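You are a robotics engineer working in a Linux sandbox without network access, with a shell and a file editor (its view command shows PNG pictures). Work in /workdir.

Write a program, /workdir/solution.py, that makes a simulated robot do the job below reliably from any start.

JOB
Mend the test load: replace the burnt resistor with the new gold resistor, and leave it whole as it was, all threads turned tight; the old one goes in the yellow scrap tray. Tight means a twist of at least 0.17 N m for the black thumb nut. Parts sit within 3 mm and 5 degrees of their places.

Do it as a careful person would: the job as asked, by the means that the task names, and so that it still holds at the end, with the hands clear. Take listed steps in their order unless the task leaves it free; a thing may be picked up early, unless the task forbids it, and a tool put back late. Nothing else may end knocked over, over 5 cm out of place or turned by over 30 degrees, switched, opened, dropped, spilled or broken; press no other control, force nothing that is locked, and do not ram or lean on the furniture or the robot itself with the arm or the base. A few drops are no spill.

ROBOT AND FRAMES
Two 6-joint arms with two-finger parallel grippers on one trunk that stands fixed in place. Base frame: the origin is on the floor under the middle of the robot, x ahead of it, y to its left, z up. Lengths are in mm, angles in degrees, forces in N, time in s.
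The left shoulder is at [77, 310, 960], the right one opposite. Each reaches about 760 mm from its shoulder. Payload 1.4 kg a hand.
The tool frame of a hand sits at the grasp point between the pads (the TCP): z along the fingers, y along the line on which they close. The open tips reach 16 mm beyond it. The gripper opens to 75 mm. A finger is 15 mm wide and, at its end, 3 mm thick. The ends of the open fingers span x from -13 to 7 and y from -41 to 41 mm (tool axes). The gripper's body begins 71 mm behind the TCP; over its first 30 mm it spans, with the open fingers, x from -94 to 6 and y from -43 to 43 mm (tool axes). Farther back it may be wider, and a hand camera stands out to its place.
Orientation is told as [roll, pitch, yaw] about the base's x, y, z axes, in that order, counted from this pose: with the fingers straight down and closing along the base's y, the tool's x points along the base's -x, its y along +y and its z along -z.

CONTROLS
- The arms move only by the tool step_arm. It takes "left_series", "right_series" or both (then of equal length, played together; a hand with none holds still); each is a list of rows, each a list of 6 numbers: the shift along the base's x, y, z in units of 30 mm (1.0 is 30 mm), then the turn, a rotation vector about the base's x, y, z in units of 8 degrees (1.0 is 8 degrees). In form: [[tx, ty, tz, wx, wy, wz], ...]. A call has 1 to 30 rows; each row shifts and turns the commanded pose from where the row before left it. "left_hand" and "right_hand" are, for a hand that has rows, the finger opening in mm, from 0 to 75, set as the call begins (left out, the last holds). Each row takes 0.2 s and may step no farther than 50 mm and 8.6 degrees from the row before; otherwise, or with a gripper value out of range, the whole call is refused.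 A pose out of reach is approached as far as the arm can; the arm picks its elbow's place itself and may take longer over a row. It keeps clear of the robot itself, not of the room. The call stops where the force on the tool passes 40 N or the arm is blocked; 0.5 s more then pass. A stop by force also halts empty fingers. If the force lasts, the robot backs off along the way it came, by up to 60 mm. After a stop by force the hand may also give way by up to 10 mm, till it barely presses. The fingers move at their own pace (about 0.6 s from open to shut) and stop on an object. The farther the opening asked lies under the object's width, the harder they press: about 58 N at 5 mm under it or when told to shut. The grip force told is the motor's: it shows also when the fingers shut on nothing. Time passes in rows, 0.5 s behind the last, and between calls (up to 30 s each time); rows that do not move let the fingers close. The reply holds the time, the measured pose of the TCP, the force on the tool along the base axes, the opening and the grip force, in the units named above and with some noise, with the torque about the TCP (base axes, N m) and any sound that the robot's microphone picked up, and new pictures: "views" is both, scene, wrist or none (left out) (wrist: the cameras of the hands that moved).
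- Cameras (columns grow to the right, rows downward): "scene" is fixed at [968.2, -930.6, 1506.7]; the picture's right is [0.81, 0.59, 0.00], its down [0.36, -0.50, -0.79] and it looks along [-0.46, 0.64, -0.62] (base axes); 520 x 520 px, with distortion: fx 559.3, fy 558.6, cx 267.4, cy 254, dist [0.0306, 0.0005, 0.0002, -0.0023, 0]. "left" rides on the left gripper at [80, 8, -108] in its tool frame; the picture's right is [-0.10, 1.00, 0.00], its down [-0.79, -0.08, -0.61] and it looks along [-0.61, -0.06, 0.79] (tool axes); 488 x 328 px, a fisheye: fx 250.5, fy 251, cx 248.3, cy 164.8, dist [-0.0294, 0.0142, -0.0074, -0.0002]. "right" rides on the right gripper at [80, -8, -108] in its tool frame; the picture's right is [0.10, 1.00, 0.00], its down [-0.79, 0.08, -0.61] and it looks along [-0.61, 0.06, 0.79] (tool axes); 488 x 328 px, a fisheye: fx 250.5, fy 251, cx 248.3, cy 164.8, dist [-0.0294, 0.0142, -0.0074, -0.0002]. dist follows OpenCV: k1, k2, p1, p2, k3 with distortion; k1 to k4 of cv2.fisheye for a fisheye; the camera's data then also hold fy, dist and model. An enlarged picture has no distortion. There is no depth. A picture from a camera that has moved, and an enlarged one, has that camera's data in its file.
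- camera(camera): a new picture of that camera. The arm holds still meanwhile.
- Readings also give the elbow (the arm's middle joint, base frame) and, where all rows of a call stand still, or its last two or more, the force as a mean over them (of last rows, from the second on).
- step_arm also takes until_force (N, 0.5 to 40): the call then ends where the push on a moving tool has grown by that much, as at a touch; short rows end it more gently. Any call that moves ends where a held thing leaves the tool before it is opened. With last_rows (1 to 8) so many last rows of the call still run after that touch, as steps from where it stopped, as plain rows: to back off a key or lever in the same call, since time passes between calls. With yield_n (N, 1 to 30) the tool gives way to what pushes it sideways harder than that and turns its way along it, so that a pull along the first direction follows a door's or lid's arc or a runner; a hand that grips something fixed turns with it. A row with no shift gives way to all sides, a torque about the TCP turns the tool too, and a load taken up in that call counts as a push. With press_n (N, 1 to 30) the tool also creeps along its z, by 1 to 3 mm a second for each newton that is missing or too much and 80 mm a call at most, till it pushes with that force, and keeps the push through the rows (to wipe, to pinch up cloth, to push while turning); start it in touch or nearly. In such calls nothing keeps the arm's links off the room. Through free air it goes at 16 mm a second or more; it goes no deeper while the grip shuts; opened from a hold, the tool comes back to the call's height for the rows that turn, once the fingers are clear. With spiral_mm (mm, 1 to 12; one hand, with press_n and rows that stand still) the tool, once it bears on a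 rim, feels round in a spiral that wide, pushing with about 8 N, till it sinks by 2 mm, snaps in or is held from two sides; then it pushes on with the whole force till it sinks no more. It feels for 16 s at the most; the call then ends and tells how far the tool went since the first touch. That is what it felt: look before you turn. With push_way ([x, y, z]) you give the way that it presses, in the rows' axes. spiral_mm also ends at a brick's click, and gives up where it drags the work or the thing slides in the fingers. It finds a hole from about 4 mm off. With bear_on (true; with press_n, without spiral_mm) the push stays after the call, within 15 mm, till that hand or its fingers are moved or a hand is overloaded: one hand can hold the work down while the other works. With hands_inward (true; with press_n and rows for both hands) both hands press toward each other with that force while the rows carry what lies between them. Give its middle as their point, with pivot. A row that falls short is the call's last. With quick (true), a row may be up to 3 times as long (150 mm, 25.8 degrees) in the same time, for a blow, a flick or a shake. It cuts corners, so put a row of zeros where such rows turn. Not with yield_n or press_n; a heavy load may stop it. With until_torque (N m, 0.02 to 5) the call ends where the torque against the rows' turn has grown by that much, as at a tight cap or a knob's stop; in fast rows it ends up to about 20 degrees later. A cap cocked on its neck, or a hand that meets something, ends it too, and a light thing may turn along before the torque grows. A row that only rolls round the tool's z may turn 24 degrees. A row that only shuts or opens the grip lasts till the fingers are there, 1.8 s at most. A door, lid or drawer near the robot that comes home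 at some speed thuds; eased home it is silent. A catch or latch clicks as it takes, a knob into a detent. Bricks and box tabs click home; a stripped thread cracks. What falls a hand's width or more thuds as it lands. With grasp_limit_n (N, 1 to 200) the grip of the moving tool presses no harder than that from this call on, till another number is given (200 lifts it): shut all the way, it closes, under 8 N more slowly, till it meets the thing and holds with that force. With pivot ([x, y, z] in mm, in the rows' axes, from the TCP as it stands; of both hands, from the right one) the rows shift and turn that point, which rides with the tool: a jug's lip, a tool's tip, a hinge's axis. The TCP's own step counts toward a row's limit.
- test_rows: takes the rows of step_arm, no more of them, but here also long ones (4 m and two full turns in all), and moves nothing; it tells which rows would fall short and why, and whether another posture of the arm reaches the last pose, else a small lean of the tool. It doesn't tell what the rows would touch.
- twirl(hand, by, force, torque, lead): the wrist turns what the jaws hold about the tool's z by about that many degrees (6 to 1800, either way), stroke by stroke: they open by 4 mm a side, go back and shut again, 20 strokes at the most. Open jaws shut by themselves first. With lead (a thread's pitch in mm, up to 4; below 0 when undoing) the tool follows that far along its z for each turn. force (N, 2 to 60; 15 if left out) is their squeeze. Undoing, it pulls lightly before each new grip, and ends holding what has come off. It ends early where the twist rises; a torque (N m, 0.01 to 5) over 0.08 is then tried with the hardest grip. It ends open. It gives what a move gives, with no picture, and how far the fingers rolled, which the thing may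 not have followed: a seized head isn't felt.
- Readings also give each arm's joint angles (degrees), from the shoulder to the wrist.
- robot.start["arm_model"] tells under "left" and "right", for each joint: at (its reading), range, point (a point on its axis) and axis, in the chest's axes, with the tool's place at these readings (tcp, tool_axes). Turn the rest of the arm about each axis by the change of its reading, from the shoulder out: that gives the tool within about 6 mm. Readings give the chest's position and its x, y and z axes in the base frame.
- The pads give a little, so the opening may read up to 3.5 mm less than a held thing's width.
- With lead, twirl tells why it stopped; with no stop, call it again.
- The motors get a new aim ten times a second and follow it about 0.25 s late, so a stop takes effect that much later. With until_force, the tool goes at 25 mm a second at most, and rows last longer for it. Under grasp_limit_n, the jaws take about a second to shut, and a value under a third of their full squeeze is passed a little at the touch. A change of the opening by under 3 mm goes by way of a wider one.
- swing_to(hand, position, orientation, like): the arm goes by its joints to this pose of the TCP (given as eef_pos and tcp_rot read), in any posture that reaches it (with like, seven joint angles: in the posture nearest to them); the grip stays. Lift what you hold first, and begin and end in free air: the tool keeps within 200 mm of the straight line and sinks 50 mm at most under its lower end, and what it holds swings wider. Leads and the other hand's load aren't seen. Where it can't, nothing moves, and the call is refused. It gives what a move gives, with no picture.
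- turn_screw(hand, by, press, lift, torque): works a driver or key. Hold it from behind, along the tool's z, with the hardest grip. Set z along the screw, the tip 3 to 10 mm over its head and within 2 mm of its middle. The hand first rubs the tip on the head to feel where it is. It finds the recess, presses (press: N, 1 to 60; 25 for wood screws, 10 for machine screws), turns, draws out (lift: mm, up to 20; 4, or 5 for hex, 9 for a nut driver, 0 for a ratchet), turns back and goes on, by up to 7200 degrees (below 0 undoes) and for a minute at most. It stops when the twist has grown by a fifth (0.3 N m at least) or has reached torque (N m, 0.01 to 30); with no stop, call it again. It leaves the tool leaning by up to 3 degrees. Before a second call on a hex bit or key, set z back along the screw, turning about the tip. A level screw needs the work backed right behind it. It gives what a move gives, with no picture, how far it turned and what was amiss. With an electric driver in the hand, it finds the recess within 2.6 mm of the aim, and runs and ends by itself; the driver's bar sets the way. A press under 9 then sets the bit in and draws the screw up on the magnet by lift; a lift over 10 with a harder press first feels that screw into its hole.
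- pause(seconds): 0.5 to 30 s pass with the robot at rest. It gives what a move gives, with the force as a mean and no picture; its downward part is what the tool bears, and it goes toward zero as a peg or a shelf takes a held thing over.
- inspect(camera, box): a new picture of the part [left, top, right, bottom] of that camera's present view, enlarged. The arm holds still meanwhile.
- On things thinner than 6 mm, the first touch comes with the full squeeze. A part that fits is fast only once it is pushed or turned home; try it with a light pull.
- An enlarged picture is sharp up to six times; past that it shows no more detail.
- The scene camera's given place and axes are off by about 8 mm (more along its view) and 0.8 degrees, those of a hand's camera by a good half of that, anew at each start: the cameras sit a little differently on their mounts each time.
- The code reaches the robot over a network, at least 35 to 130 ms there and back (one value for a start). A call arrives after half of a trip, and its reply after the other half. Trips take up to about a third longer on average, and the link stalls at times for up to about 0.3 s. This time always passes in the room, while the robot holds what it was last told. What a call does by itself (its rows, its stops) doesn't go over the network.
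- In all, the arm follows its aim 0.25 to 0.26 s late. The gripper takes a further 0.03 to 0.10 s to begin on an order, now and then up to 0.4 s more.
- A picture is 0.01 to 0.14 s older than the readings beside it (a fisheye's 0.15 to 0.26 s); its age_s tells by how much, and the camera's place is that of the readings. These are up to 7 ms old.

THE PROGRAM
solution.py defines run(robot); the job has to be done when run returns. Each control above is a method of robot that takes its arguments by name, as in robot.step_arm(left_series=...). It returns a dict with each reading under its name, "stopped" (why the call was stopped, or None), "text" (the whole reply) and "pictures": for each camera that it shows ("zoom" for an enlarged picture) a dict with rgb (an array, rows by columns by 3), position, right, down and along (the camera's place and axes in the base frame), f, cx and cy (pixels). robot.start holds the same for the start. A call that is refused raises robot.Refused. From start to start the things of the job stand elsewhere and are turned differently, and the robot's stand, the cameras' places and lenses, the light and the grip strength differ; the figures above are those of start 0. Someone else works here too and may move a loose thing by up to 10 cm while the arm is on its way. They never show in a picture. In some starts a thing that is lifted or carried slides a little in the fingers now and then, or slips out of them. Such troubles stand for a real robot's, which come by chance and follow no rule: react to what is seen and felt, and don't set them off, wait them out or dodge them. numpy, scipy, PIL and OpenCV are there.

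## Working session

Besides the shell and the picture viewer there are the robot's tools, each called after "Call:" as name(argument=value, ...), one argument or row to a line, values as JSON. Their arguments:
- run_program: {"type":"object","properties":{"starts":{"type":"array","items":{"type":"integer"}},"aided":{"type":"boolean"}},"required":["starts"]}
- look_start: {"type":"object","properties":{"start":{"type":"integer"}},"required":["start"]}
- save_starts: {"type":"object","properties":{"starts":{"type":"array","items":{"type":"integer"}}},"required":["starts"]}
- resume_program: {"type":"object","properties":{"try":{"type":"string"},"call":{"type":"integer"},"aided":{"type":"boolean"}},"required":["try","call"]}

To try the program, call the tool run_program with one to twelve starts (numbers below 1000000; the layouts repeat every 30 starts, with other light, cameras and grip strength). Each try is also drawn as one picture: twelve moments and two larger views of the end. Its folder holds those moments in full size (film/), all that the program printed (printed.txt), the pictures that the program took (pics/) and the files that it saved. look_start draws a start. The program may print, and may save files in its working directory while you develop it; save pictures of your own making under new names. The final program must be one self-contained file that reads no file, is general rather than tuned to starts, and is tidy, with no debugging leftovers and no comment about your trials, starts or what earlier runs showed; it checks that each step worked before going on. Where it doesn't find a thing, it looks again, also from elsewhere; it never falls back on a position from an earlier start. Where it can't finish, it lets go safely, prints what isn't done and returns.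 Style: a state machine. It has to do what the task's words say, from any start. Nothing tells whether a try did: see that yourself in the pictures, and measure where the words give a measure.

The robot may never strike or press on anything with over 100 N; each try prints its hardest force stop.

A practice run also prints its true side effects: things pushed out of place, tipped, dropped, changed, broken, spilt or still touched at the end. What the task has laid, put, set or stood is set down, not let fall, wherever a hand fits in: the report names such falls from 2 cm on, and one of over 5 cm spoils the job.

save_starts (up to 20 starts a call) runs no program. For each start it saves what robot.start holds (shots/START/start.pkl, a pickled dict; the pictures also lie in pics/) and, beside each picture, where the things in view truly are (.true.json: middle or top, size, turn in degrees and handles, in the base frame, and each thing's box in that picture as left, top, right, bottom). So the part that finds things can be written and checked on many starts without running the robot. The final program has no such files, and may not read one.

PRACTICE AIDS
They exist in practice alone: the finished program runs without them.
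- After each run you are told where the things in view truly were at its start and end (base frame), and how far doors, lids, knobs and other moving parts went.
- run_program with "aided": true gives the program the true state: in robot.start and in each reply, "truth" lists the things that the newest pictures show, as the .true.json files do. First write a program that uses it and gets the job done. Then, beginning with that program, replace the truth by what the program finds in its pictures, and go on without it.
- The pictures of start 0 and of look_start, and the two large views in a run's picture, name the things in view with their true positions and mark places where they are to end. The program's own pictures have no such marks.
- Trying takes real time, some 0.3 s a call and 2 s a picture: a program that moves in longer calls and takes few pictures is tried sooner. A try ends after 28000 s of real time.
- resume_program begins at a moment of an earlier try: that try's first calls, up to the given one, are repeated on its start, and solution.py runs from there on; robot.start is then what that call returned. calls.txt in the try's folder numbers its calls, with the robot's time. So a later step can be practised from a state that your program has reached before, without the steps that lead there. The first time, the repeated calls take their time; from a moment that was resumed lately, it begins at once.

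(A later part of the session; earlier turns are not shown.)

```bash
cd /workdir; cat src/a_geom.py src/b_shapes.py src/c_parts.py src/f_arm.py
```

```text
"""Mends the test load with the left arm, guided by the camera on its hand.

Lengths are in mm and angles in degrees; poses are 4 x 4 matrices. The work frame has its
origin on the table under the middle of the case, x away from the robot and z up.
"""
import re
from collections import namedtuple
from contextlib import suppress
from functools import cache
from itertools import combinations, product

import cv2
import numpy as np
from numpy.linalg import inv as inverse
from scipy.spatial import ConvexHull


class Setback(Exception):
    """A step did not work; it may be tried again."""


# ------------------------------------------------------------------ poses

UP = np.array([0.0, 0.0, 1.0])
FINGERS_DOWN = np.diag([-1.0, 1.0, -1.0])


def rot(vector):
    return cv2.Rodrigues(np.radians(np.asarray(vector, float)))[0]


def rotvec(matrix):
    return np.degrees(cv2.Rodrigues(np.ascontiguousarray(matrix[:3, :3]))[0].ravel())


def pose(position=(0, 0, 0), rotation=np.eye(3)):
    result = np.eye(4)
    result[:3, :3], result[:3, 3] = rotation, position
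    return result


def flat(x, y, z, yaw=0.0):
    return pose([x, y, z], rot([0, 0, yaw]))


def apply(p, points):
    return np.asarray(points, float) @ p[:3, :3].T + p[:3, 3]


def about(point, vector):
    """The turn by a rotation vector about a point."""
    turn = rot(vector)
    return pose(point - turn @ point, turn)


def raised(p, height):
    return pose(height * UP) @ p


def difference(a, b):
    """The shift and the rotation vector that lead from pose a to pose b."""
    return np.concatenate([b[:3, 3] - a[:3, 3], rotvec(b[:3, :3] @ a[:3, :3].T)])


def moved(p, step):
    return pose(p[:3, 3] + step[:3], rot(step[3:]) @ p[:3, :3])


def heading(p):
    return np.degrees(np.arctan2(p[1, 0], p[0, 0]))


def tilt(p):
    return np.degrees(np.arccos(np.clip(p[2, 2], -1, 1)))


def wrap(angle, period=360.0):
    return (angle + period / 2) % period - period / 2


def length(vector):
    return float(np.linalg.norm(vector))


def unit(vector):
    return vector / length(vector)


# ------------------------------------------------------------------ shapes

# A tint weighs red, green, blue and the least of the three so that a thing stands out from what surrounds it.
RED, GOLD, SOOTY = (1, -.5, -.5, 0), (.5, .5, -1, 0), (0, -.5, -.5, 0)
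LIGHT, DARK, GREY = (.33, .33, .33, 0), (-.33, -.33, -.33, 0), (0, 0, 0, 1)


def edge(a, b, outward, tint, step=3.0, trim=0.0):
    """Samples of an edge, as rows of point, direction, outward direction and tint."""
    a, b = np.asarray(a, float), np.asarray(b, float)
    size = length(b - a)
    way = (b - a) / size
    count = max(1, round((size - 2 * trim) / step))
    along = trim + (np.arange(count) + .5) / count * (size - 2 * trim)
    return np.c_[a + along[:, None] * way, np.tile(np.r_[way, outward, tint], (count, 1))]


def mirrored(samples, signs=((1, 1), (1, -1), (-1, 1), (-1, -1))):
    """Edge samples with their mirror images in x and y."""
    return np.vstack([samples * np.r_[[x, y, 1] * 3, 1, 1, 1, 1] for x, y in signs])


def rectangle(x, y, size_x, size_y):
    return np.array([[1, 1], [-1, 1], [-1, -1], [1, -1]]) * [size_x / 2, size_y / 2] + [x, y]


def circle(x, y, radius, sides=24):
    angles = np.arange(sides) * 2 * np.pi / sides
    return np.c_[x + radius * np.cos(angles), y + radius * np.sin(angles)]


def mark(outline, z, tint, step=3.0, trim=0.0):
    """The edge of a flat patch that has more of the tint than what lies around it."""
    return np.vstack([edge([*a, z], [*b, z], [b[1] - a[1], a[0] - b[0], 0] / np.hypot(*(b - a)), tint, step, trim)
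                      for a, b in zip(outline, np.roll(outline, -1, 0))])


class Solid:
    """A convex body."""

    def __init__(self, corners):
        self.corners = np.asarray(corners, float)
        self.planes = np.unique(ConvexHull(self.corners).equations.round(6), axis=0)

    def hides(self, eye, points, grow):
        """Tells for each point whether this body lies between it and the eye."""
        outside = self.planes[:, :3] @ eye + self.planes[:, 3] - grow
        rate = (points - eye) @ self.planes[:, :3].T
        crossing = -outside / np.where(np.abs(rate) < 1e-9, 1e-9, rate)
        enters = np.where(rate <= -1e-9, crossing, 0).max(1)
        leaves = np.where(rate > -1e-9, crossing, 1).min(1)
        return np.maximum(enters, 0) < np.minimum(leaves, 1)

    def gaps(self, points):
        return (points @ self.planes[:, :3].T + self.planes[:, 3]).max(1)

    def contour(self, eye):
        return []


class Prism(Solid):
    """An upright prism; with a tint, its contour is looked for in the pictures."""

    def __init__(self, outline, low, high, tint=None, step=2.0, trim=0.0):
        count = len(outline)
        super().__init__(np.c_[np.vstack([outline, outline]), np.repeat([low, high], count)])
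        self.edges = []
        if tint is None:
            return
        sides = np.roll(outline, -1, 0) - outline
        normals = np.c_[sides[:, 1], -sides[:, 0], np.zeros(count)] / np.hypot(*sides.T)[:, None]
        for i in range(count):
            a, b = outline[i], outline[(i + 1) % count]
            for start, end, other in (([*a, high], [*b, high], UP), ([*a, low], [*b, low], -UP),
                                      ([*a, low], [*a, high], normals[i - 1])):
                samples = edge(start, end, normals[i] + other, tint, step, trim)
                self.edges.append((np.array(start), normals[i], other, samples))

    def contour(self, eye):
        return [samples for point, one, other, samples in self.edges
                if ((eye - point) @ one > 0) != ((eye - point) @ other > 0)]


class Shape:
    """A thing made of convex bodies, with marks on it. Creases are marks that show from their outer side only."""

    def __init__(self, solids, marks=(), creases=()):
        self.solids, self.marks, self.creases = solids, list(marks), creases
        self.corners = np.vstack([np.zeros((0, 3))] + ([s.corners for s in solids] or [m[:, :3] for m in marks]))

    def hides(self, eye, points, grow):
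        return np.any([np.zeros(len(points), bool)] + [solid.hides(eye, points, grow) for solid in self.solids], 0)

    def gaps(self, points):
        return np.min([solid.gaps(points) for solid in self.solids], 0)

    def edges(self, eye, with_marks=True):
        contours = [samples for solid in self.solids for samples in solid.contour(eye)]
        creases = [rows[((eye - rows[:, :3]) * rows[:, 6:9]).sum(1) > 0] for rows in self.creases]
        rows = np.vstack(contours + (self.marks + creases if with_marks or not contours else []))
        return rows[~self.hides(eye, rows[:, :3], -0.15)]

    @cache
    def probes(self, step=6.0):
        """Points spread over the bodies."""
        return np.vstack([np.linspace(a, b, int(length(b - a) / step) + 2) for solid in self.solids
                          for a, b in combinations(solid.corners[::len(solid.corners) // 16 + 1], 2)])


def finger_solids(width):
    """The fingers at this opening, in the tool frame."""
    sections = ((16, -6, 2.5), (-15, -28, 6.5), (-71, -70, 24))
    return [Solid([[x, side * (width / 2 + y), z] for z, back, thick in pair for x in (6, back) for y in (0, thick)])
            for side in (-1, 1) for pair in (sections[:2], sections[1:])]


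def fingertip_shape(width):
    """The edges that the camera sees of the fingers' ends, in the tool frame."""
    lines = (((5.5, 1.1, 16), (5.5, 2.0, 16), (1, 0, 1), .15), ((6, 2.56, 13), (6, 5.21, -2), (0, 1, 0), 1.5),
             ((3, -.28, 16), (-4, -.28, 16), (0, -1, 0), 1.4), ((-8, -.32, 13), (-16, -.68, 1.5), (0, -1, 0), 2.8))
    half = np.array([0, width / 2, 0])
    return Shape([], [mirrored(edge(a + half, b + half, out, (.3, -.65, -.65, 0), step), ((1, 1), (1, -1)))
                      for a, b, out, step in lines])


GRIPPER_BODY = Prism(rectangle(-44, 0, 100, 120), -200, -71)
CAMERA_BODY = Solid(apply(pose([87, 8, -118], rot([0, -38, 0])), list(product((-17, 17), repeat=3))))

# The parts. Each has its origin in the middle of its underside.
BOARD_TOP, SOCKET_FLOOR, SOCKET_RIM, SINK_SEAT, COVER_SEAT, NUT_SEAT, STUD_TOP = 8.0, 16.0, 21.2, 36.0, 52.0, 55.0, 63.0
STUD_Y, SOCKET_YS, THREAD_PITCH, THREAD_LENGTH, TRAY_FLOOR = 72.0, (-42.0, 0.0, 42.0), 1.0, 6.0, 4.0
FIN_XS = np.linspace(-17, 17, 7)


def case_shape(gold_ys):
    """The open case, in the work frame, with gold resistors in these sockets."""
    solids = [Prism(rectangle(0, 0, 91.6, 175.6), BOARD_TOP, SOCKET_FLOOR - 1)]
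    for side in (-1, 1):
        solids += [Prism(rectangle(0, side * 86.1, 91.8, 3.7), BOARD_TOP, COVER_SEAT),
                   Prism(rectangle(side * 44.05, 0, 3.7, 170), BOARD_TOP, 31.8),
                   Prism(circle(0, side * STUD_Y, 3, 8), BOARD_TOP, STUD_TOP)]
    lines = (((0, 87.95, 52.15), (44, 87.95, 52.15), (0, 1, 0), GREY, 3),
             ((0, 84.25, 52.15), (44, 84.25, 52.15), (0, -1, 0), GREY, 4),
             ((45.9, 85, 52.15), (45.9, 87.2, 52.15), (1, 0, 0), GREY, .7),
             ((45.9, 0, 31.8), (45.9, 82, 31.8), (1, 0, 0), GREY, 4),
             ((42.2, 0, 31.8), (42.2, 82, 31.8), (-1, 0, 0), GREY, 5),
             ((46, 0, 9.65), (46, 66, 9.65), (1, 0, -1), RED, 5),
             ((0, 88, 9.65), (26, 88, 9.65), (0, 1, -1), RED, 4))
    solids += [Prism(rectangle(0, y, 60, 22.6), BOARD_TOP, SOCKET_RIM + .8) for y in SOCKET_YS]
    solids += [Prism(rectangle(0, y, 55.8, 17.75), SOCKET_FLOOR, SINK_SEAT, GOLD, 1.5, 1) for y in gold_ys]
    return Shape(solids, [mirrored(edge(*line)) for line in lines] + [label_mark(y, SOCKET_FLOOR) for y in gold_ys])


def label_mark(y, z):
    return mark(rectangle(0, y, 50, 14.05), z + 20.5, LIGHT, 2.5, 1)


BOARD = Shape([Prism(rectangle(-10, 0, 170, 470), 0, BOARD_TOP)])
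BRACKETS = Shape([Prism(rectangle(0, 0, 106, 190), BOARD_TOP, 20)])
STUD = Shape([Prism(circle(0, 0, 3), 0.5, 7, GREY, 1)])
COVER = Shape([Prism(rectangle(0, 0, 92, 176), 0, 3, RED, 2.5, 1), Prism(rectangle(0, 0, 13, 54), 3, 24)],
              [mark(rectangle(x, y, 24, 3.2), 3, (-1, 0, 0, 0), 8, 1) for x in (-26, 26) for y in range(-56, 57, 8)])
NUT = Shape([Prism(circle(0, 0, 7), 0, 3), Prism(circle(0, 0, 12.25, 48), 3, 15, DARK)],
            [mark(circle(0, 0, 3.35), 15, DARK)])
SINK = Shape([Prism(rectangle(0, 0, 36, 160), 0, 4, DARK, 3, 1), Prism(rectangle(0, 0, 35.8, 120), 4, 15.8)],
             [edge((x + side, -58, 16), (x + side, 58, 16), (side, 0, 0), GREY, 12)
              for x in FIN_XS for side in (-1, 1) if abs(x + side) < 17]
             + [edge((x - .6, side * 60, 16), (x + .6, side * 60, 16), (0, side, 0), GREY, .6)
                for x in FIN_XS for side in (-1, 1)],
             [edge((-17, side * 80, 4), (17, side * 80, 4), (0, side, 0), GREY, 2) for side in (-1, 1)]
             + [edge((x - .6, side * 60, 4), (x + .6, side * 60, 4), (0, side, 0), DARK, .6)
                for x in FIN_XS for side in (-1, 1)]
             + [mark(circle(0, side * STUD_Y, 4)[::-1], 4, GREY) for side in (-1, 1)])
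BLOCK = Shape([Prism(rectangle(0, 0, 56, 19), .5, 19.5, GOLD, 1.5, 1)])
RESISTOR = Shape([Prism(rectangle(0, 0, 55.8, 17.75), 0, 20, GOLD, 1.5, 1)], [label_mark(0, 0)])
BURNT = Shape([Prism(rectangle(0, 0, 56, 18), 0, 20, SOOTY, 1.5, 1)])
TRAY_OUTLINE = Shape([Prism(rectangle(0, 0, 120, 90), 0, 26, GOLD, 3, 7)])
TRAY = Shape([Prism(rectangle(0, side * 42.5, 120, 5), 0, 26) for side in (-1, 1)]
             + [Prism(rectangle(side * 57.5, 0, 5, 90), 0, 26) for side in (-1, 1)])


# ------------------------------------------------------------------ moving and looking

JOINT_DRAG = np.array([0.17, 0.17, 0.25, 0.4, 0.35, 0.35])    # how far friction lets each joint trail its command


class Arm:
    """One arm with its gripper and camera. Poses are in the work frame."""

    def __init__(self, robot, side):
        self.robot, self.side = robot, side
        self.calibration = Calibration(robot.start, side)
        self.chain = self.calibration.chain
        self.lens = View(robot.start["pictures"][side], 0)
        self.lead, self.sounds = np.zeros(6), []
        self.note(robot.start)
        self.aim, self.command = self.joints, self.chain.place(self.joints)

    def note(self, reply):
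        side = self.side
        told = np.array(reply[side + "_joint angles"], float)[MOVING_JOINTS]
        exact = self.chain.solve(read_pose(reply, side), told)
        self.joints = told if exact is None else exact
        self.width, self.squeeze = reply[side + "_width"], reply[side + "_grip_force"]
        self.force, self.moment = np.array(reply[side + "_wrist_force"]), np.array(reply[side + "_moment"])
        self.listen(reply)

    def listen(self, reply):
        self.sounds += re.findall("snap|pop", str(reply.get("heard")))
        return reply

    def adopt(self, share=1.0):
        """Takes it that the command is off by this share of what the arm has missed its aim."""
        self.aim = self.aim + share * (self.joints - self.aim)
        self.command = self.chain.place(self.aim + self.lead)

    @property
    def tool(self):
        return self.calibration.tool(self.joints)

    @property
    def point(self):
        return apply(self.tool, GRIP_POINT)

    @property
    def foot(self):
        """A point on the axis round which the whole arm swings."""
        return apply(self.calibration.origin, self.chain.points[0])

    def bearing(self, point):
        x, y = (point - self.foot)[:2]
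        return np.degrees(np.arctan2(y, x))

    def reaches(self, *targets):
        return all(self.chain.margin(self.calibration.joints_for(target)) >= 0 for target in targets)

    def over(self, point, turn=0.0):
        """A pose to look from: at the point or as near to it as the arm gets, leaning no more than it must."""
        back = unit((self.foot - point) * [1, 1, 0])
        for short, lean in product(range(0, 400, 25), (8, 16, 24)):
            target = hand_at(point + short * back, self.bearing(point) + turn, lean)
            if self.reaches(target):
                return target
        raise Setback("no place to look from is in reach")

    def joints_at(self, target, near):
        joints = self.calibration.joints_for(target, near)
        if self.chain.margin(joints, 0) < -2:
            raise Setback("a pose on the way is out of reach")
        return joints

    def drive(self, plan, opening=None, **options):
        """Runs through joint angles, one set a row. Each joint is led by its drag."""
        aim, lead, command, rows = self.aim, self.lead, self.command, []
        for joints in plan:
            aim, lead = joints, np.clip(lead + 4 * (joints - aim), -JOINT_DRAG, JOINT_DRAG)
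            change = difference(command, self.chain.place(aim + lead))
            count = int(max(length(change[:3]) / 48, length(change[3:]) / 8.2) / (3 if "quick" in options else 1)) + 1
            step = np.r_[(change[:3] / count).round(1), (change[3:] / count).round(2)]
            command = moved(command, count * step)
            rows += [(step / np.repeat([30, 8], 3)).tolist()] * count
        if opening is not None:
            options[self.side + "_hand"] = float(opening)
        for first in range(0, len(rows), 30):
            reply = self.robot.step_arm(**{self.side + "_series": rows[first:first + 30]}, **options)
            self.note(reply)
            if reply["stopped"]:
                self.lead = np.zeros(6)
                self.adopt()
                raise Setback("the arm was stopped: " + reply["stopped"])
        self.aim, self.lead, self.command = aim, lead, command

    def play(self, path, opening=None, wait=0, **options):
        """Runs through poses, one a row, after some rows at rest."""
        plan = [self.aim] * (wait + 1)
        for target in path:
            plan.append(self.joints_at(target, plan[-1]))
        self.drive(plan[1:], opening, **options)

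    def path(self, start, end, step, turn=6.5):
        """Poses from start to end, in steps of so many mm and degrees; the wrist turns the way that it can."""
        ends = []
        for tool in (start, end):
            point, angles = apply(tool, GRIP_POINT), hand_angles(tool)
            angles[0] = self.bearing(point) + wrap(angles[0] - self.bearing(point))
            ends.append(np.r_[point, angles])
        change = ends[1] - ends[0]
        count = int(max(length(change[:3]) / step, np.abs(change[3:]).sum() / turn)) + 1
        return [hand_at(p[:3], *p[3:]) for p in np.linspace(*ends, count + 1)[1:]]

    def go(self, *targets, step=30.0, **options):
        """Moves through free air."""
        stops = [self.calibration.tool(self.aim), *targets]
        legs = [self.path(a, b, step) for a, b in zip(stops, stops[1:]) if length(difference(a, b)) > .01]
        self.play([tool for leg in legs for tool in leg + leg[-1:]], **options)
        if length(self.point - apply(targets[-1], GRIP_POINT)) > 12:
            self.adopt()
            raise Setback("the arm did not get where it was sent")

    def settle(self, target, tolerance=.8):
        """Comes down to a pose, again and again till friction lets it end there.

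        Each joint arrives from one side, so that its play always lies the same way.
        """
        joints = self.joints_at(target, self.aim)
        run_up = self.joints_at(raised(target, 5), joints) - joints
        run_up += np.where(run_up < -.03, -.5, .5)
        for attempt in range(7):
            self.drive([joints + share * run_up for share in (1, 1, .7, .4, .15, 0)])
            miss = length((self.point - apply(target, GRIP_POINT)) * [1, 1, .4])
            self.adopt(.3 if miss < 2 else .7)
            if miss < tolerance + .1 * attempt:
                return

    def feel(self, height, step, give):
        """Moves straight up or down by a height, unless the hand comes to trail by give. Tells whether it got there."""
        start, before = self.calibration.tool(self.aim), self.point[2]
        for part in np.linspace(0, height, int(abs(height) / step) + 2)[1:]:
            self.play([raised(start, part - np.sign(height) * min(step, abs(height)) * rest) for rest in (.3, 0)])
            if (before + part - self.point[2]) * np.sign(height) > give:
                return False
        return True

    def relax(self):
        """Takes the push off whatever the hand touches."""
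        self.aim, self.lead = self.joints, np.zeros(6)
        self.drive([self.aim] * 2)

    def shut(self, force):
        self.play([], 0, wait=6, grasp_limit_n=force)

    def open(self, width):
        for _ in range(3):
            self.play([], width, wait=2)
            if abs(self.width - width) < 2:
                return

    def view(self, picture):
        view = View(picture, self.width)
        exact = self.chain.solve(view.reading @ inverse(self.calibration.nominal_mount), self.joints)
        view.joints = self.joints if exact is None else exact
        return self.calibration.place(view)

    def look(self):
        """The camera's whole picture."""
        return self.view(self.listen(self.robot.camera(camera=self.side))["pictures"][self.side])

    def look_at(self, points, border=8.0):
        """An enlarged picture of what lies within border of these points."""
        self.lens.joints = self.joints
        lens = self.calibration.place(self.lens)
        size = np.array(lens.image.shape[1::-1])
        pixels = np.clip(lens.project(points), 0, size)
        half = np.minimum(np.maximum(np.ptp(pixels, axis=0) / 2 + border * lens.scale(points.mean(0)), 36), size / 2)
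        middle = np.clip((pixels.min(0) + pixels.max(0)) / 2, half, size - half)
        box = [int(value) for value in np.r_[middle - half, middle + half]]
        return self.view(self.listen(self.robot.inspect(camera=self.side, box=box))["pictures"]["zoom"])
```

```bash
cd /workdir; cat src/g_bench.py
```

```text
# ------------------------------------------------------------------ the things on the bench

def is_red(r, g, b):
    return (r > 1.7 * g) & (r > 1.7 * b) & (r > 50)


def is_gold(r, g, b):
    return (r > 1.7 * b) & (g > 1.45 * b) & (g > .55 * r) & (r > 50)


def is_teal(r, g, b):
    return (g > 1.3 * r) & (b > 1.3 * r)


def is_dark(r, g, b):
    brightest = np.maximum(r, np.maximum(g, b))
    return brightest < .6 * cv2.medianBlur(np.clip(brightest, 0, 255).astype(np.uint8), 41)


def patches(mask):
    """The rows and columns of each connected patch of a mask, the largest first."""
    count, labels = cv2.connectedComponents(mask.astype(np.uint8))
    return [np.argwhere(labels == 1 + index) for index in np.argsort(-np.bincount(labels.ravel())[1:])[:30]]


def outline_of(points, shape):
    """Middle and size of the least rectangle round level points, and the heading that lays a shape along it."""
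    middle, size, angle = cv2.minAreaRect(points[:, :2].astype(np.float32))
    extent = np.ptp(shape.corners, axis=0)
    return np.array(middle), np.sort(size), wrap(angle + 90 * ((size[0] > size[1]) != (extent[0] > extent[1])), 180)


def misfit(shape, a, b):
    """How far, at most, a shape's corners lie apart in two poses: sideways and in height."""
    shifts = apply(a, shape.corners) - apply(b, shape.corners)
    return np.hypot(*shifts[:, :2].T).max(), np.abs(shifts[:, 2]).max()


def rolled(place, angle, yaw=0.0):
    """A resistor's pose after a roll about its long axis and a turn about its own upright."""
    return place @ about(10 * UP, [angle, 0, 0]) @ flat(0, 0, 0, yaw)


def label_of(view, place):
    """The print on a resistor's label, with a mean of zero and a norm of one."""
    grid = np.stack(np.meshgrid(np.arange(-22, 22.1, .5), np.arange(-5, 5.1, .5), [20.5]), -1)[:, :, 0]
    ink = cv2.GaussianBlur(view.colours(apply(place, grid))[..., :2].sum(2), (0, 0), 1.6)
    return unit(ink - ink.mean() + 1e-6)


Grip = namedtuple("Grip", "yaw width opening tips")    # tips: their height over the part's underside
Way = namedtuple("Way", "cost grip hold")              # hold: the part's pose in the tool frame
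Goal = namedtuple("Goal", "cost pose")


class Part:
    """A loose thing. entry: how far it rises from its seat before it is free. support: what a fit of it must have."""

    def __init__(self, name, shape, colour, support, grips=(), seat=None, entry=0.0):
        self.name, self.shape, self.colour, self.support, self.grips = name, shape, colour, support, grips
        self.seat, self.entry, self.seated = seat, entry, seat is not None
        self.place, self.hold = seat, None


MAP_STEP = 2.0
MAP = np.stack(np.meshgrid(np.arange(-200, 201, MAP_STEP), np.arange(-360, 551, MAP_STEP), indexing="ij"), -1)
OFF_BOARD = (np.abs(MAP - [-10, 0]) - [85, 235]).max(2)
LOOKOUTS = ((-30, 150), (-30, -100), (-90, 20), (0, 300), (70, 60), (50, -200), (-90, 250), (-90, -200))
LEVELS = (BOARD_TOP, 0.0, SOCKET_FLOOR, SINK_SEAT, NUT_SEAT)
LEANS = (22, 15, 29, 8, 36, 40, 43, 46, -24, -34)


class Bench:
    """Knows where the things are, looks for them and plans the hand's way among them."""

    def __init__(self, arm):
        self.arm, self.case, self.label = arm, case_shape(()), None
        across = [Grip(yaw, 18, 32, 8.5) for yaw in (0, 180)]
        along = [Grip(yaw, 56, 72, tips) for tips in (4, 9) for yaw in (-90, 90)]
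        self.nuts = [Part(f"{name} thumb nut", NUT, is_dark, .4, [Grip(yaw, 24, 44, 3.5) for yaw in range(0, 360, 30)],
                          flat(0, side * STUD_Y, NUT_SEAT), STUD_TOP - NUT_SEAT)
                     for name, side in (("left", 1), ("right", -1))]
        self.cover = Part("cover", COVER, is_red, .6, [Grip(yaw, 56, 72, 7.5) for yaw in (0, 180)],
                          flat(0, 0, COVER_SEAT), STUD_TOP - COVER_SEAT)
        self.sink = Part("heat sink", SINK, is_dark, .25, [Grip(yaw, 36, 54, 3.5) for yaw in (-90, 90)],
                         flat(0, 0, SINK_SEAT), STUD_TOP - SINK_SEAT)
        self.burnt = Part("burnt resistor", BURNT, is_dark, .3, across + along, None, SOCKET_RIM - SOCKET_FLOOR)
        self.spare = Part("new resistor", RESISTOR, is_gold, .45, across + along, None, SOCKET_RIM - SOCKET_FLOOR)
        self.tray = Part("scrap tray", TRAY_OUTLINE, is_gold, .5)
        self.parts = [*self.nuts, self.cover, self.sink, self.burnt, self.spare, self.tray]

    def where(self, part):
        return part.place if part.hold is None else self.arm.tool @ part.hold

    def others(self, part=None):
        """The shapes and poses of the case and of all known things but this one."""
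        return [(self.case, np.eye(4))] + [(TRAY if other is self.tray else other.shape, self.where(other))
                                           for other in self.parts if other is not part and other.place is not None]

    # ---- seeing

    def fit_case(self, search):
        """A view of the cover, or of the case while that is open, its fit, and its pose in the work frame."""
        if self.cover.seated:
            shape, place, others = COVER, self.cover.seat, self.others(self.cover)
        else:
            shape, place, others = self.case, np.eye(4), self.others()[1:]
        for reach in (search, search + 12):
            view = self.arm.look_at(apply(place, shape.corners), reach + 4)
            fit = view.fit(shape, place, [6, 6, 6, 2, 2, 2], others, reach, reach / 4, 1.5 + reach / 8)
            if fit.support > .6 and fit.count > 70:
                return view, fit, place
        raise Setback("the case does not show where it should be")

    def sight_case(self, search=4.0):
        """Corrects the calibration by a look at the case. Returns the view."""
        view, fit, place = self.fit_case(search)
        self.arm.calibration.learn(view, fit, place)
        return view

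    def height_over_case(self):
        """The height of the fingers in the case's own frame, even if that is off the board."""
        view, fit, place = self.fit_case(6)
        return apply(place @ inverse(fit.pose) @ view.tool, GRIP_POINT)[2]

    def sight_stud(self, nut):
        """Sets a nut's seat by its stud, which has play in the cover's hole."""
        view = self.sight_case(8)
        fit = view.fit(STUD, nut.seat, [2, 2, .05, .05, .05, .05], [(nut.shape, self.where(nut))], 2.5)
        if fit.support > .4:
            nut.seat = flat(*fit.pose[:2, 3], NUT_SEAT)

    def fitted(self, part, view, guess, search, slant):
        """A part's fit to a picture. slant: by how many degrees it may lean otherwise than guessed."""
        spread, others = [search, search, 2 + slant / 2, slant, slant, max(search, slant)], self.others(part)
        if part is not self.spare or part.hold is not None or part.seated:
            return view.fit(part.shape, guess, spread, others, search, 0 if part.shape is NUT else search)
        block = view.fit(BLOCK, guess, spread, others, search, search, 2.5)
        if self.label is None or block.support < .3:
            return block
        place = max((rolled(block.pose, *turn) for turn in product((0, 90, -90, 180), (0, 180))),
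                    key=lambda place: self.likeness(view, place))
        return view.fit(RESISTOR, place, [2, 2, 2, 3, 3, 3], others)

    def likeness(self, view, place):
        """How well the new resistor's label agrees with a pose. A face that can't be seen may bear it."""
        if unit(view.eye - apply(place, 20 * UP)) @ place[:3, 2] < .25:
            return .4 + .05 * place[2, 2]
        return max((label_of(view, place @ pose([x, y, 0])) * self.label).sum()
                   for x, y in product((-1.5, 0, 1.5), (-1, 0, 1)))

    def see(self, part, search=5.0):
        """Measures a part's pose near the one that it is thought to have. Returns the view."""
        guess = self.where(part)
        level = part.hold is None and tilt(resting(part)) < .1
        for reach, slant in ((search, .7 if level else 3), (search + 10, 12)):
            view = self.arm.look_at(apply(guess, part.shape.corners), reach + 6)
            fit = self.fitted(part, view, guess, reach, slant)
            if fit.support > part.support and fit.count > 20:
                self.take(part, view, fit)
                return view
        raise Setback(f"the {part.name} does not show where it should be")

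    def take(self, part, view, fit):
        """Notes a part's fitted pose. One that lies nearly level is taken to lie level, a small one on its ground."""
        part.place, small = fit.pose, part.shape in (NUT, RESISTOR, BURNT)
        if part.hold is not None:
            part.hold = inverse(view.tool) @ fit.pose
        elif tilt(resting(part)) < (5 if small else 2):
            middle = apply(fit.pose, part.shape.corners.mean(0))
            part.place = about(middle, np.degrees(np.cross(resting(part)[:3, 2], UP))) @ fit.pose
            ground = BOARD_TOP * (BOARD.gaps(np.array([[*middle[:2], 4]]))[0] < 0)
            over, ray = apply(part.place, part.shape.corners)[:, 2].min() - ground, middle - view.eye
            if small and abs(over) < 6.5:
                part.place = pose(-over * ray / ray[2]) @ part.place

    def look_down_on(self, point, height=160.0, square=False):
        """Brings the camera over a point: facing away from the arm's foot, or square to the work frame."""
        point = np.r_[point[:2], height]
        yaw = 0.0 if square else self.arm.bearing(point)
        spot = point - 55 * rot([0, 0, yaw])[:, 0]
        empty = all(part.hold is None for part in self.parts)
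        self.travel(self.arm.over(spot, yaw - self.arm.bearing(spot)), 0 if empty and square else None)

    def ground(self, view, level, others=()):
        """The bench as seen from straight above: red, green and blue at a level, and where that level shows."""
        points = np.dstack([MAP, np.full(MAP.shape[:2], level)])
        return view.colours(points).transpose(2, 0, 1)[:3], view.sees(points.reshape(-1, 3), others).reshape(MAP.shape[:2])

    def guesses(self, part, view):
        """For each patch of the part's colour and about its size, the poses that the part may have."""
        size = np.sort(np.ptp(part.shape.corners, axis=0)[:2])
        half = part.shape.corners[:, 2].max() / 2
        known = [(TRAY_OUTLINE if shape is TRAY and part is not self.burnt else shape, place)
                 for shape, place in self.others(part) if shape is not self.case or part is self.tray]
        colours, seen = self.ground(view, BOARD_TOP + half, [(shape, place) for shape, place in known
                                                             if shape is not COVER or part.shape is not NUT])
        found = []
        for patch in patches(cv2.morphologyEx((part.colour(*colours) & seen).astype(np.uint8), cv2.MORPH_CLOSE, None)):
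            middle, extent, yaw = outline_of(MAP[tuple(patch.T)], part.shape)
            if (extent > .6 * size).all() and (extent < 1.25 * size + 25).all():
                pixel = view.project(np.r_[middle, BOARD_TOP + half])
                spots = [view.on_plane(pixel, level + half)[0] - half * UP for level in LEVELS]
                places = [flat(*spot, yaw) for spot in spots if spot[2] < 10 or (np.abs(spot[:2]) < [55, 95]).all()]
                found.append((np.abs(np.log(extent / (size + 4))).sum(), places))
        return [places for _, places in sorted(found, key=lambda item: item[0])[:4]]

    def find(self, part, first):
        """Looks for a part near a first spot, and then all over the bench."""
        part.place, part.seated = None, False
        for spot in [first, *sorted(LOOKOUTS, key=lambda spot: length(np.subtract(first, spot)))]:
            self.look_down_on(spot)
            for places in self.guesses(part, self.arm.look()):
                view = self.arm.look_at(np.vstack([apply(place, part.shape.corners) for place in places]), 20)
                fit = best(self.fitted(part, view, place, 10, 12) for place in places)
                if fit.support > part.support and fit.count > 20:
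                    self.take(part, view, fit)
                    return self.judge_seat(part, view)
        raise Setback(f"the {part.name} is not to be found")

    def locate(self, part):
        """Makes sure where a part lies, and whether it is in its seat."""
        if part.place is not None:
            self.look_down_on(part.place[:2, 3], part.place[2, 3] + 90)
            with suppress(Setback):
                if (np.abs(part.place[:2, 3]) < [50, 90]).all():
                    view = self.sight_case(8)
                    if part is self.burnt and part.seated and self.is_sooty(view, part.seat):
                        return
                return self.judge_seat(part, self.see(part, 8))
        self.find(part, LOOKOUTS[0] if part.place is None else part.place[:2, 3])

    def is_sooty(self, view, place):
        """Whether the top of a resistor at this place is much darker than those of the sound ones."""
        top = np.stack(np.meshgrid(np.linspace(-24, 24, 13), np.linspace(-6, 6, 5), [20]), -1)[:, :, 0]
        shades = [np.median(view.colours(apply(flat(0, y, SOCKET_FLOOR), top))[..., 1]) for y in SOCKET_YS]
        return np.median(view.colours(apply(place, top))[..., 1]) < .45 * max(shades)

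    def judge_seat(self, part, view):
        """Notes whether a part just seen is in its seat; for a nut, whether it is on its stud and how high."""
        if part.seat is None:
            return
        middle = part.shape.corners.mean(0)
        ray, target = apply(part.place, middle) - view.eye, apply(part.seat, middle)
        if part.shape is NUT:
            nearest = view.eye + ray * ((target - view.eye)[:2] @ ray[:2]) / (ray[:2] @ ray[:2])
            part.seated = length((nearest - target)[:2]) < 2.5 and -2 < nearest[2] - target[2] < THREAD_LENGTH + 1.2
            place = raised(part.seat, nearest[2] - target[2])
        else:
            depth = np.clip(length(target - view.eye) - length(ray), -2.5, 2.5)
            sideways, upward = min(misfit(part.shape, pose(depth * unit(ray)) @ part.place, part.seat @ flat(0, 0, 0, turn))
                                   for turn in (0, 180))
            part.seated, place = sideways < 2.5 and upward < 2, part.seat
        if part.seated:
            part.place = place

    def read_sockets(self):
        """Tells the burnt resistor from the sound ones by the ends that show beside the heat sink."""
        view = self.sight_case(8)
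        end = np.stack(np.meshgrid(np.linspace(-26, -21, 4), np.linspace(-5, 5, 5), [SINK_SEAT]), -1)[:, :, 0]
        golds = [np.mean(view.colours(end + [0, y, 0]) @ GOLD) for y in SOCKET_YS]
        sound = [y for y, gold in zip(SOCKET_YS, golds) if gold > .5 * max(golds)]
        if len(sound) != len(SOCKET_YS) - 1:
            raise Setback("the burnt resistor is not to be told from the others")
        self.case = case_shape(sound)
        self.burnt.seat = self.burnt.place = self.spare.seat = flat(0, SOCKET_YS[np.argmin(golds)], SOCKET_FLOOR)
        self.burnt.seated = True

    def read_label(self):
        """Notes how the labels of the sound resistors read."""
        view = self.sight_case(8)
        self.label = unit(sum(label_of(view, flat(0, y, SOCKET_FLOOR)) for y in SOCKET_YS if y != self.spare.seat[1, 3]))

    # ---- planning

    def free_ground(self, view):
        """For the board's top and for the table, where a part may reach: bare ground, and a little over the board's edge."""
        colours, seen = self.ground(view, BOARD_TOP)
        teal = cv2.morphologyEx(is_teal(*colours).astype(np.uint8), cv2.MORPH_CLOSE, np.ones((5, 5))) > 0
        board = seen & np.where(OFF_BOARD < -6, teal, OFF_BOARD < 14)
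        colours, seen = self.ground(view, 0.0)
        shades = np.log(np.stack([cv2.GaussianBlur(colour, (0, 0), 1) for colour in np.maximum(colours, 0)]) + 20)
        plain = (np.max([np.hypot(*np.gradient(shade)) for shade in shades], 0) < .07) & (np.ptp(shades, axis=0) < .25)
        table = seen & plain & (OFF_BOARD > 0) & (np.abs(MAP[..., 0] + 10) < 105) & (MAP[..., 1] > 0)
        return {BOARD_TOP: cv2.erode(board.astype(np.uint8), np.ones((5, 5))) > 0,
                0.0: cv2.erode(table.astype(np.uint8), np.ones((13, 13))) > 0}

    def attitudes(self, part):
        """The ways, each with its cost, in which a part may be set down.

        The new resistor is to come nearer to the way it goes in. If it lies on a side, it is rolled so far that
        it tips over when let go, or else laid where the hand can roll it.
        """
        if part is not self.spare:
            return [Goal(0, flat(0, 0, 0, yaw)) for yaw in (range(0, 360, 30) if part.shape is NUT else (0, 90, -90))]
        roll = np.degrees(np.arctan2(part.place[2, 1], part.place[2, 2]))
        if abs(roll) < 45:
            return [Goal(abs(yaw) / 10 + 20 * (abs(yaw) > 60), flat(0, 0, 0, yaw)) for yaw in range(-180, 180, 20)]
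        lying = 90 * round(roll / 90)
        return [Goal(cost + abs(yaw) / 30, flat(0, 0, 0, yaw) @ pose(rotation=rot([lying - by * np.sign(roll), 0, 0])))
                for cost, by, yaws in ((0, 70, range(-180, 180, 20)), (8, 60, range(-180, 180, 20)), (60, 0, (0, 180)))
                for yaw in yaws]

    def parking(self, part):
        """Free places near the case where a part can be set down."""
        self.look_down_on((-45, 90 if part.shape is NUT else 240), 190, square=True)
        free, goals = self.free_ground(self.arm.look()), []
        open_ground = (np.abs(MAP) > BRACKETS.corners.max(0)[:2]).any(2).astype(np.uint8)
        for other in self.parts:
            if other is not part and other.place is not None and not other.seated:
                cv2.fillConvexPoly(open_ground, footprint(apply(other.place, other.shape.corners)[:, :2] - MAP[0, 0]), 0)
        room = cv2.distanceTransform(open_ground, cv2.DIST_L2, 5) * MAP_STEP - 22 * (part is self.spare)
        for (cost, attitude), (level, bare) in product(self.attitudes(part), free.items()):
            corners = apply(attitude, part.shape.corners)
            kernel = cv2.fillConvexPoly(np.zeros((111, 111), np.uint8), footprint(corners[:, :2] + 55 * MAP_STEP), 1)
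            gaps = cv2.erode(room * bare, kernel, borderValue=0)
            fits = (gaps > 8) & ((OFF_BOARD < -18) | (level == 0))
            spots = MAP[fits]
            costs = cost + np.hypot(*spots.T) / 20 + np.maximum(25 - gaps[fits], 0) / 2 + 8 * (level == 0)
            for _ in range(5):
                if len(spots):
                    spot = spots[np.argmin(costs)]
                    goals.append(Goal(costs.min(), pose([*spot, level - corners[:, 2].min()]) @ attitude))
                    apart = np.hypot(*(spots - spot).T) > 25
                    spots, costs = spots[apart], costs[apart]
        return goals

    def tray_places(self):
        """Where the burnt resistor can be laid in the tray: flat, or tipped so that the arm reaches farther."""
        tray, goals = self.tray.place, []
        axis = rot([0, 0, self.arm.bearing(tray[:3, 3]) - heading(tray)])[:, 1]
        for x, y, yaw, tip in product((0, -18, 18), (0, -18, 18), range(0, 360, 15), (0, 10, 20)):
            place = pose([x, y, 0], rot(-tip * axis)) @ flat(0, 0, 0, yaw)
            corners = apply(place, BURNT.corners)
            if (np.abs(corners[:, :2]) < [50, 35]).all():
                goals.append(Goal(np.hypot(x, y) / 5 + tip, tray @ raised(place, TRAY_FLOOR - corners[:, 2].min())))
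        return goals

    def is_in_tray(self, part):
        return (np.abs(apply(inverse(self.tray.place) @ part.place, 10 * UP) - [0, 0, 14]) < [50, 35, 10]).all()

    def is_aside(self, part):
        """Whether a part lies low and clear of the case."""
        return part.place[2, 3] < 14 and BRACKETS.gaps(apply(part.place, part.shape.probes()) * [1, 1, 0] + 14 * UP).min() > 2

    def clearance(self, tool, width, part=None, carried=None):
        """The least gap between the hand, with what it carries, and all things but one part."""
        points = apply(tool, hand_probes(round(width)))
        if carried is not None:
            points = np.vstack([points, apply(tool @ carried.hold, carried.shape.probes())])
        points = points[points[:, 2] < max(100, points[:, 2].min() + 1)]
        things = [(BOARD, np.eye(4)), (BRACKETS, np.eye(4)), *self.others(part)]
        return min(points[:, 2].min(), *(shape.gaps(apply(inverse(place), points)).min() for shape, place in things))

    def allows(self, tool, grip, part, gap=2.5):
        """Whether the hand can come down to a pose with its fingers open, and keep a gap from other things."""
        return self.arm.reaches(tool, raised(tool, 45)) and self.clearance(raised(tool, gap + .5), grip.opening, part) > gap

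    def strain(self, tool):
        yaw, lean, _ = hand_angles(tool)
        return (wrap(yaw - self.arm.bearing(tool[:3, 3])) / 40) ** 2 + abs(lean - LEANS[0]) / 4 + 15 * (lean < 0)

    def ways_to_hold(self, part, leans=LEANS):
        """The holds that the hand can take on a part where it lies."""
        tools = [(grip, resting(part) @ hand_above(grip.tips, grip.yaw, lean)) for grip, lean in product(part.grips, leans)]
        return [Way(self.strain(tool) + 6 * (not self.allows(tool, grip, part, 7)), grip, inverse(tool) @ part.place)
                for grip, tool in tools if self.allows(tool, grip, part)]

    def choose(self, part, ways, goals):
        """The easiest way to hold and the goal pose that go together; None for both if there are none."""
        pairs = [(way, goal, goal.pose @ inverse(way.hold)) for way, goal in product(ways, goals)]
        pairs.sort(key=lambda pair: pair[0].cost + pair[1].cost + self.strain(pair[2]))
        return next(((way, goal.pose) for way, goal, tool in pairs[:2000] if self.allows(tool, way.grip, part)),
                    (None, None))

    def travel(self, target, opening=None):
        """Moves to a pose, as low over the things in between as is safe."""
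        arm = self.arm
        carried = next((part for part in self.parts if part.hold is not None), None)
        heights = [apply(tool, GRIP_POINT)[2] for tool in (arm.tool, target)]
        for level in np.arange(min(heights), 130, 12).tolist() + [130]:
            corners = [raised(tool, max(level - height, 0)) for tool, height in zip((arm.tool, target), heights)]
            if all(self.clearance(tool, max(arm.width, opening or 0), carried, carried) > 12
                   for tool in arm.path(*corners, 15, 15)):
                break
        arm.go(*corners, target, opening=opening)


def resting(part):
    """A part's pose; for a resistor, rolled so that the face that it lies on counts as its underside."""
    angles = (0, 90, -90, 180) if part.shape in (RESISTOR, BURNT) else (0,)
    return min((rolled(part.place, angle) for angle in angles), key=tilt)


def footprint(points):
    """The outline of points, in cells of the map."""
    return cv2.convexHull(np.round(points[:, ::-1] / MAP_STEP).astype(np.int32))


@cache
def hand_probes(width):
    return np.vstack([Shape(finger_solids(width)).probes(4), Shape([GRIPPER_BODY, CAMERA_BODY]).probes(12)])
```

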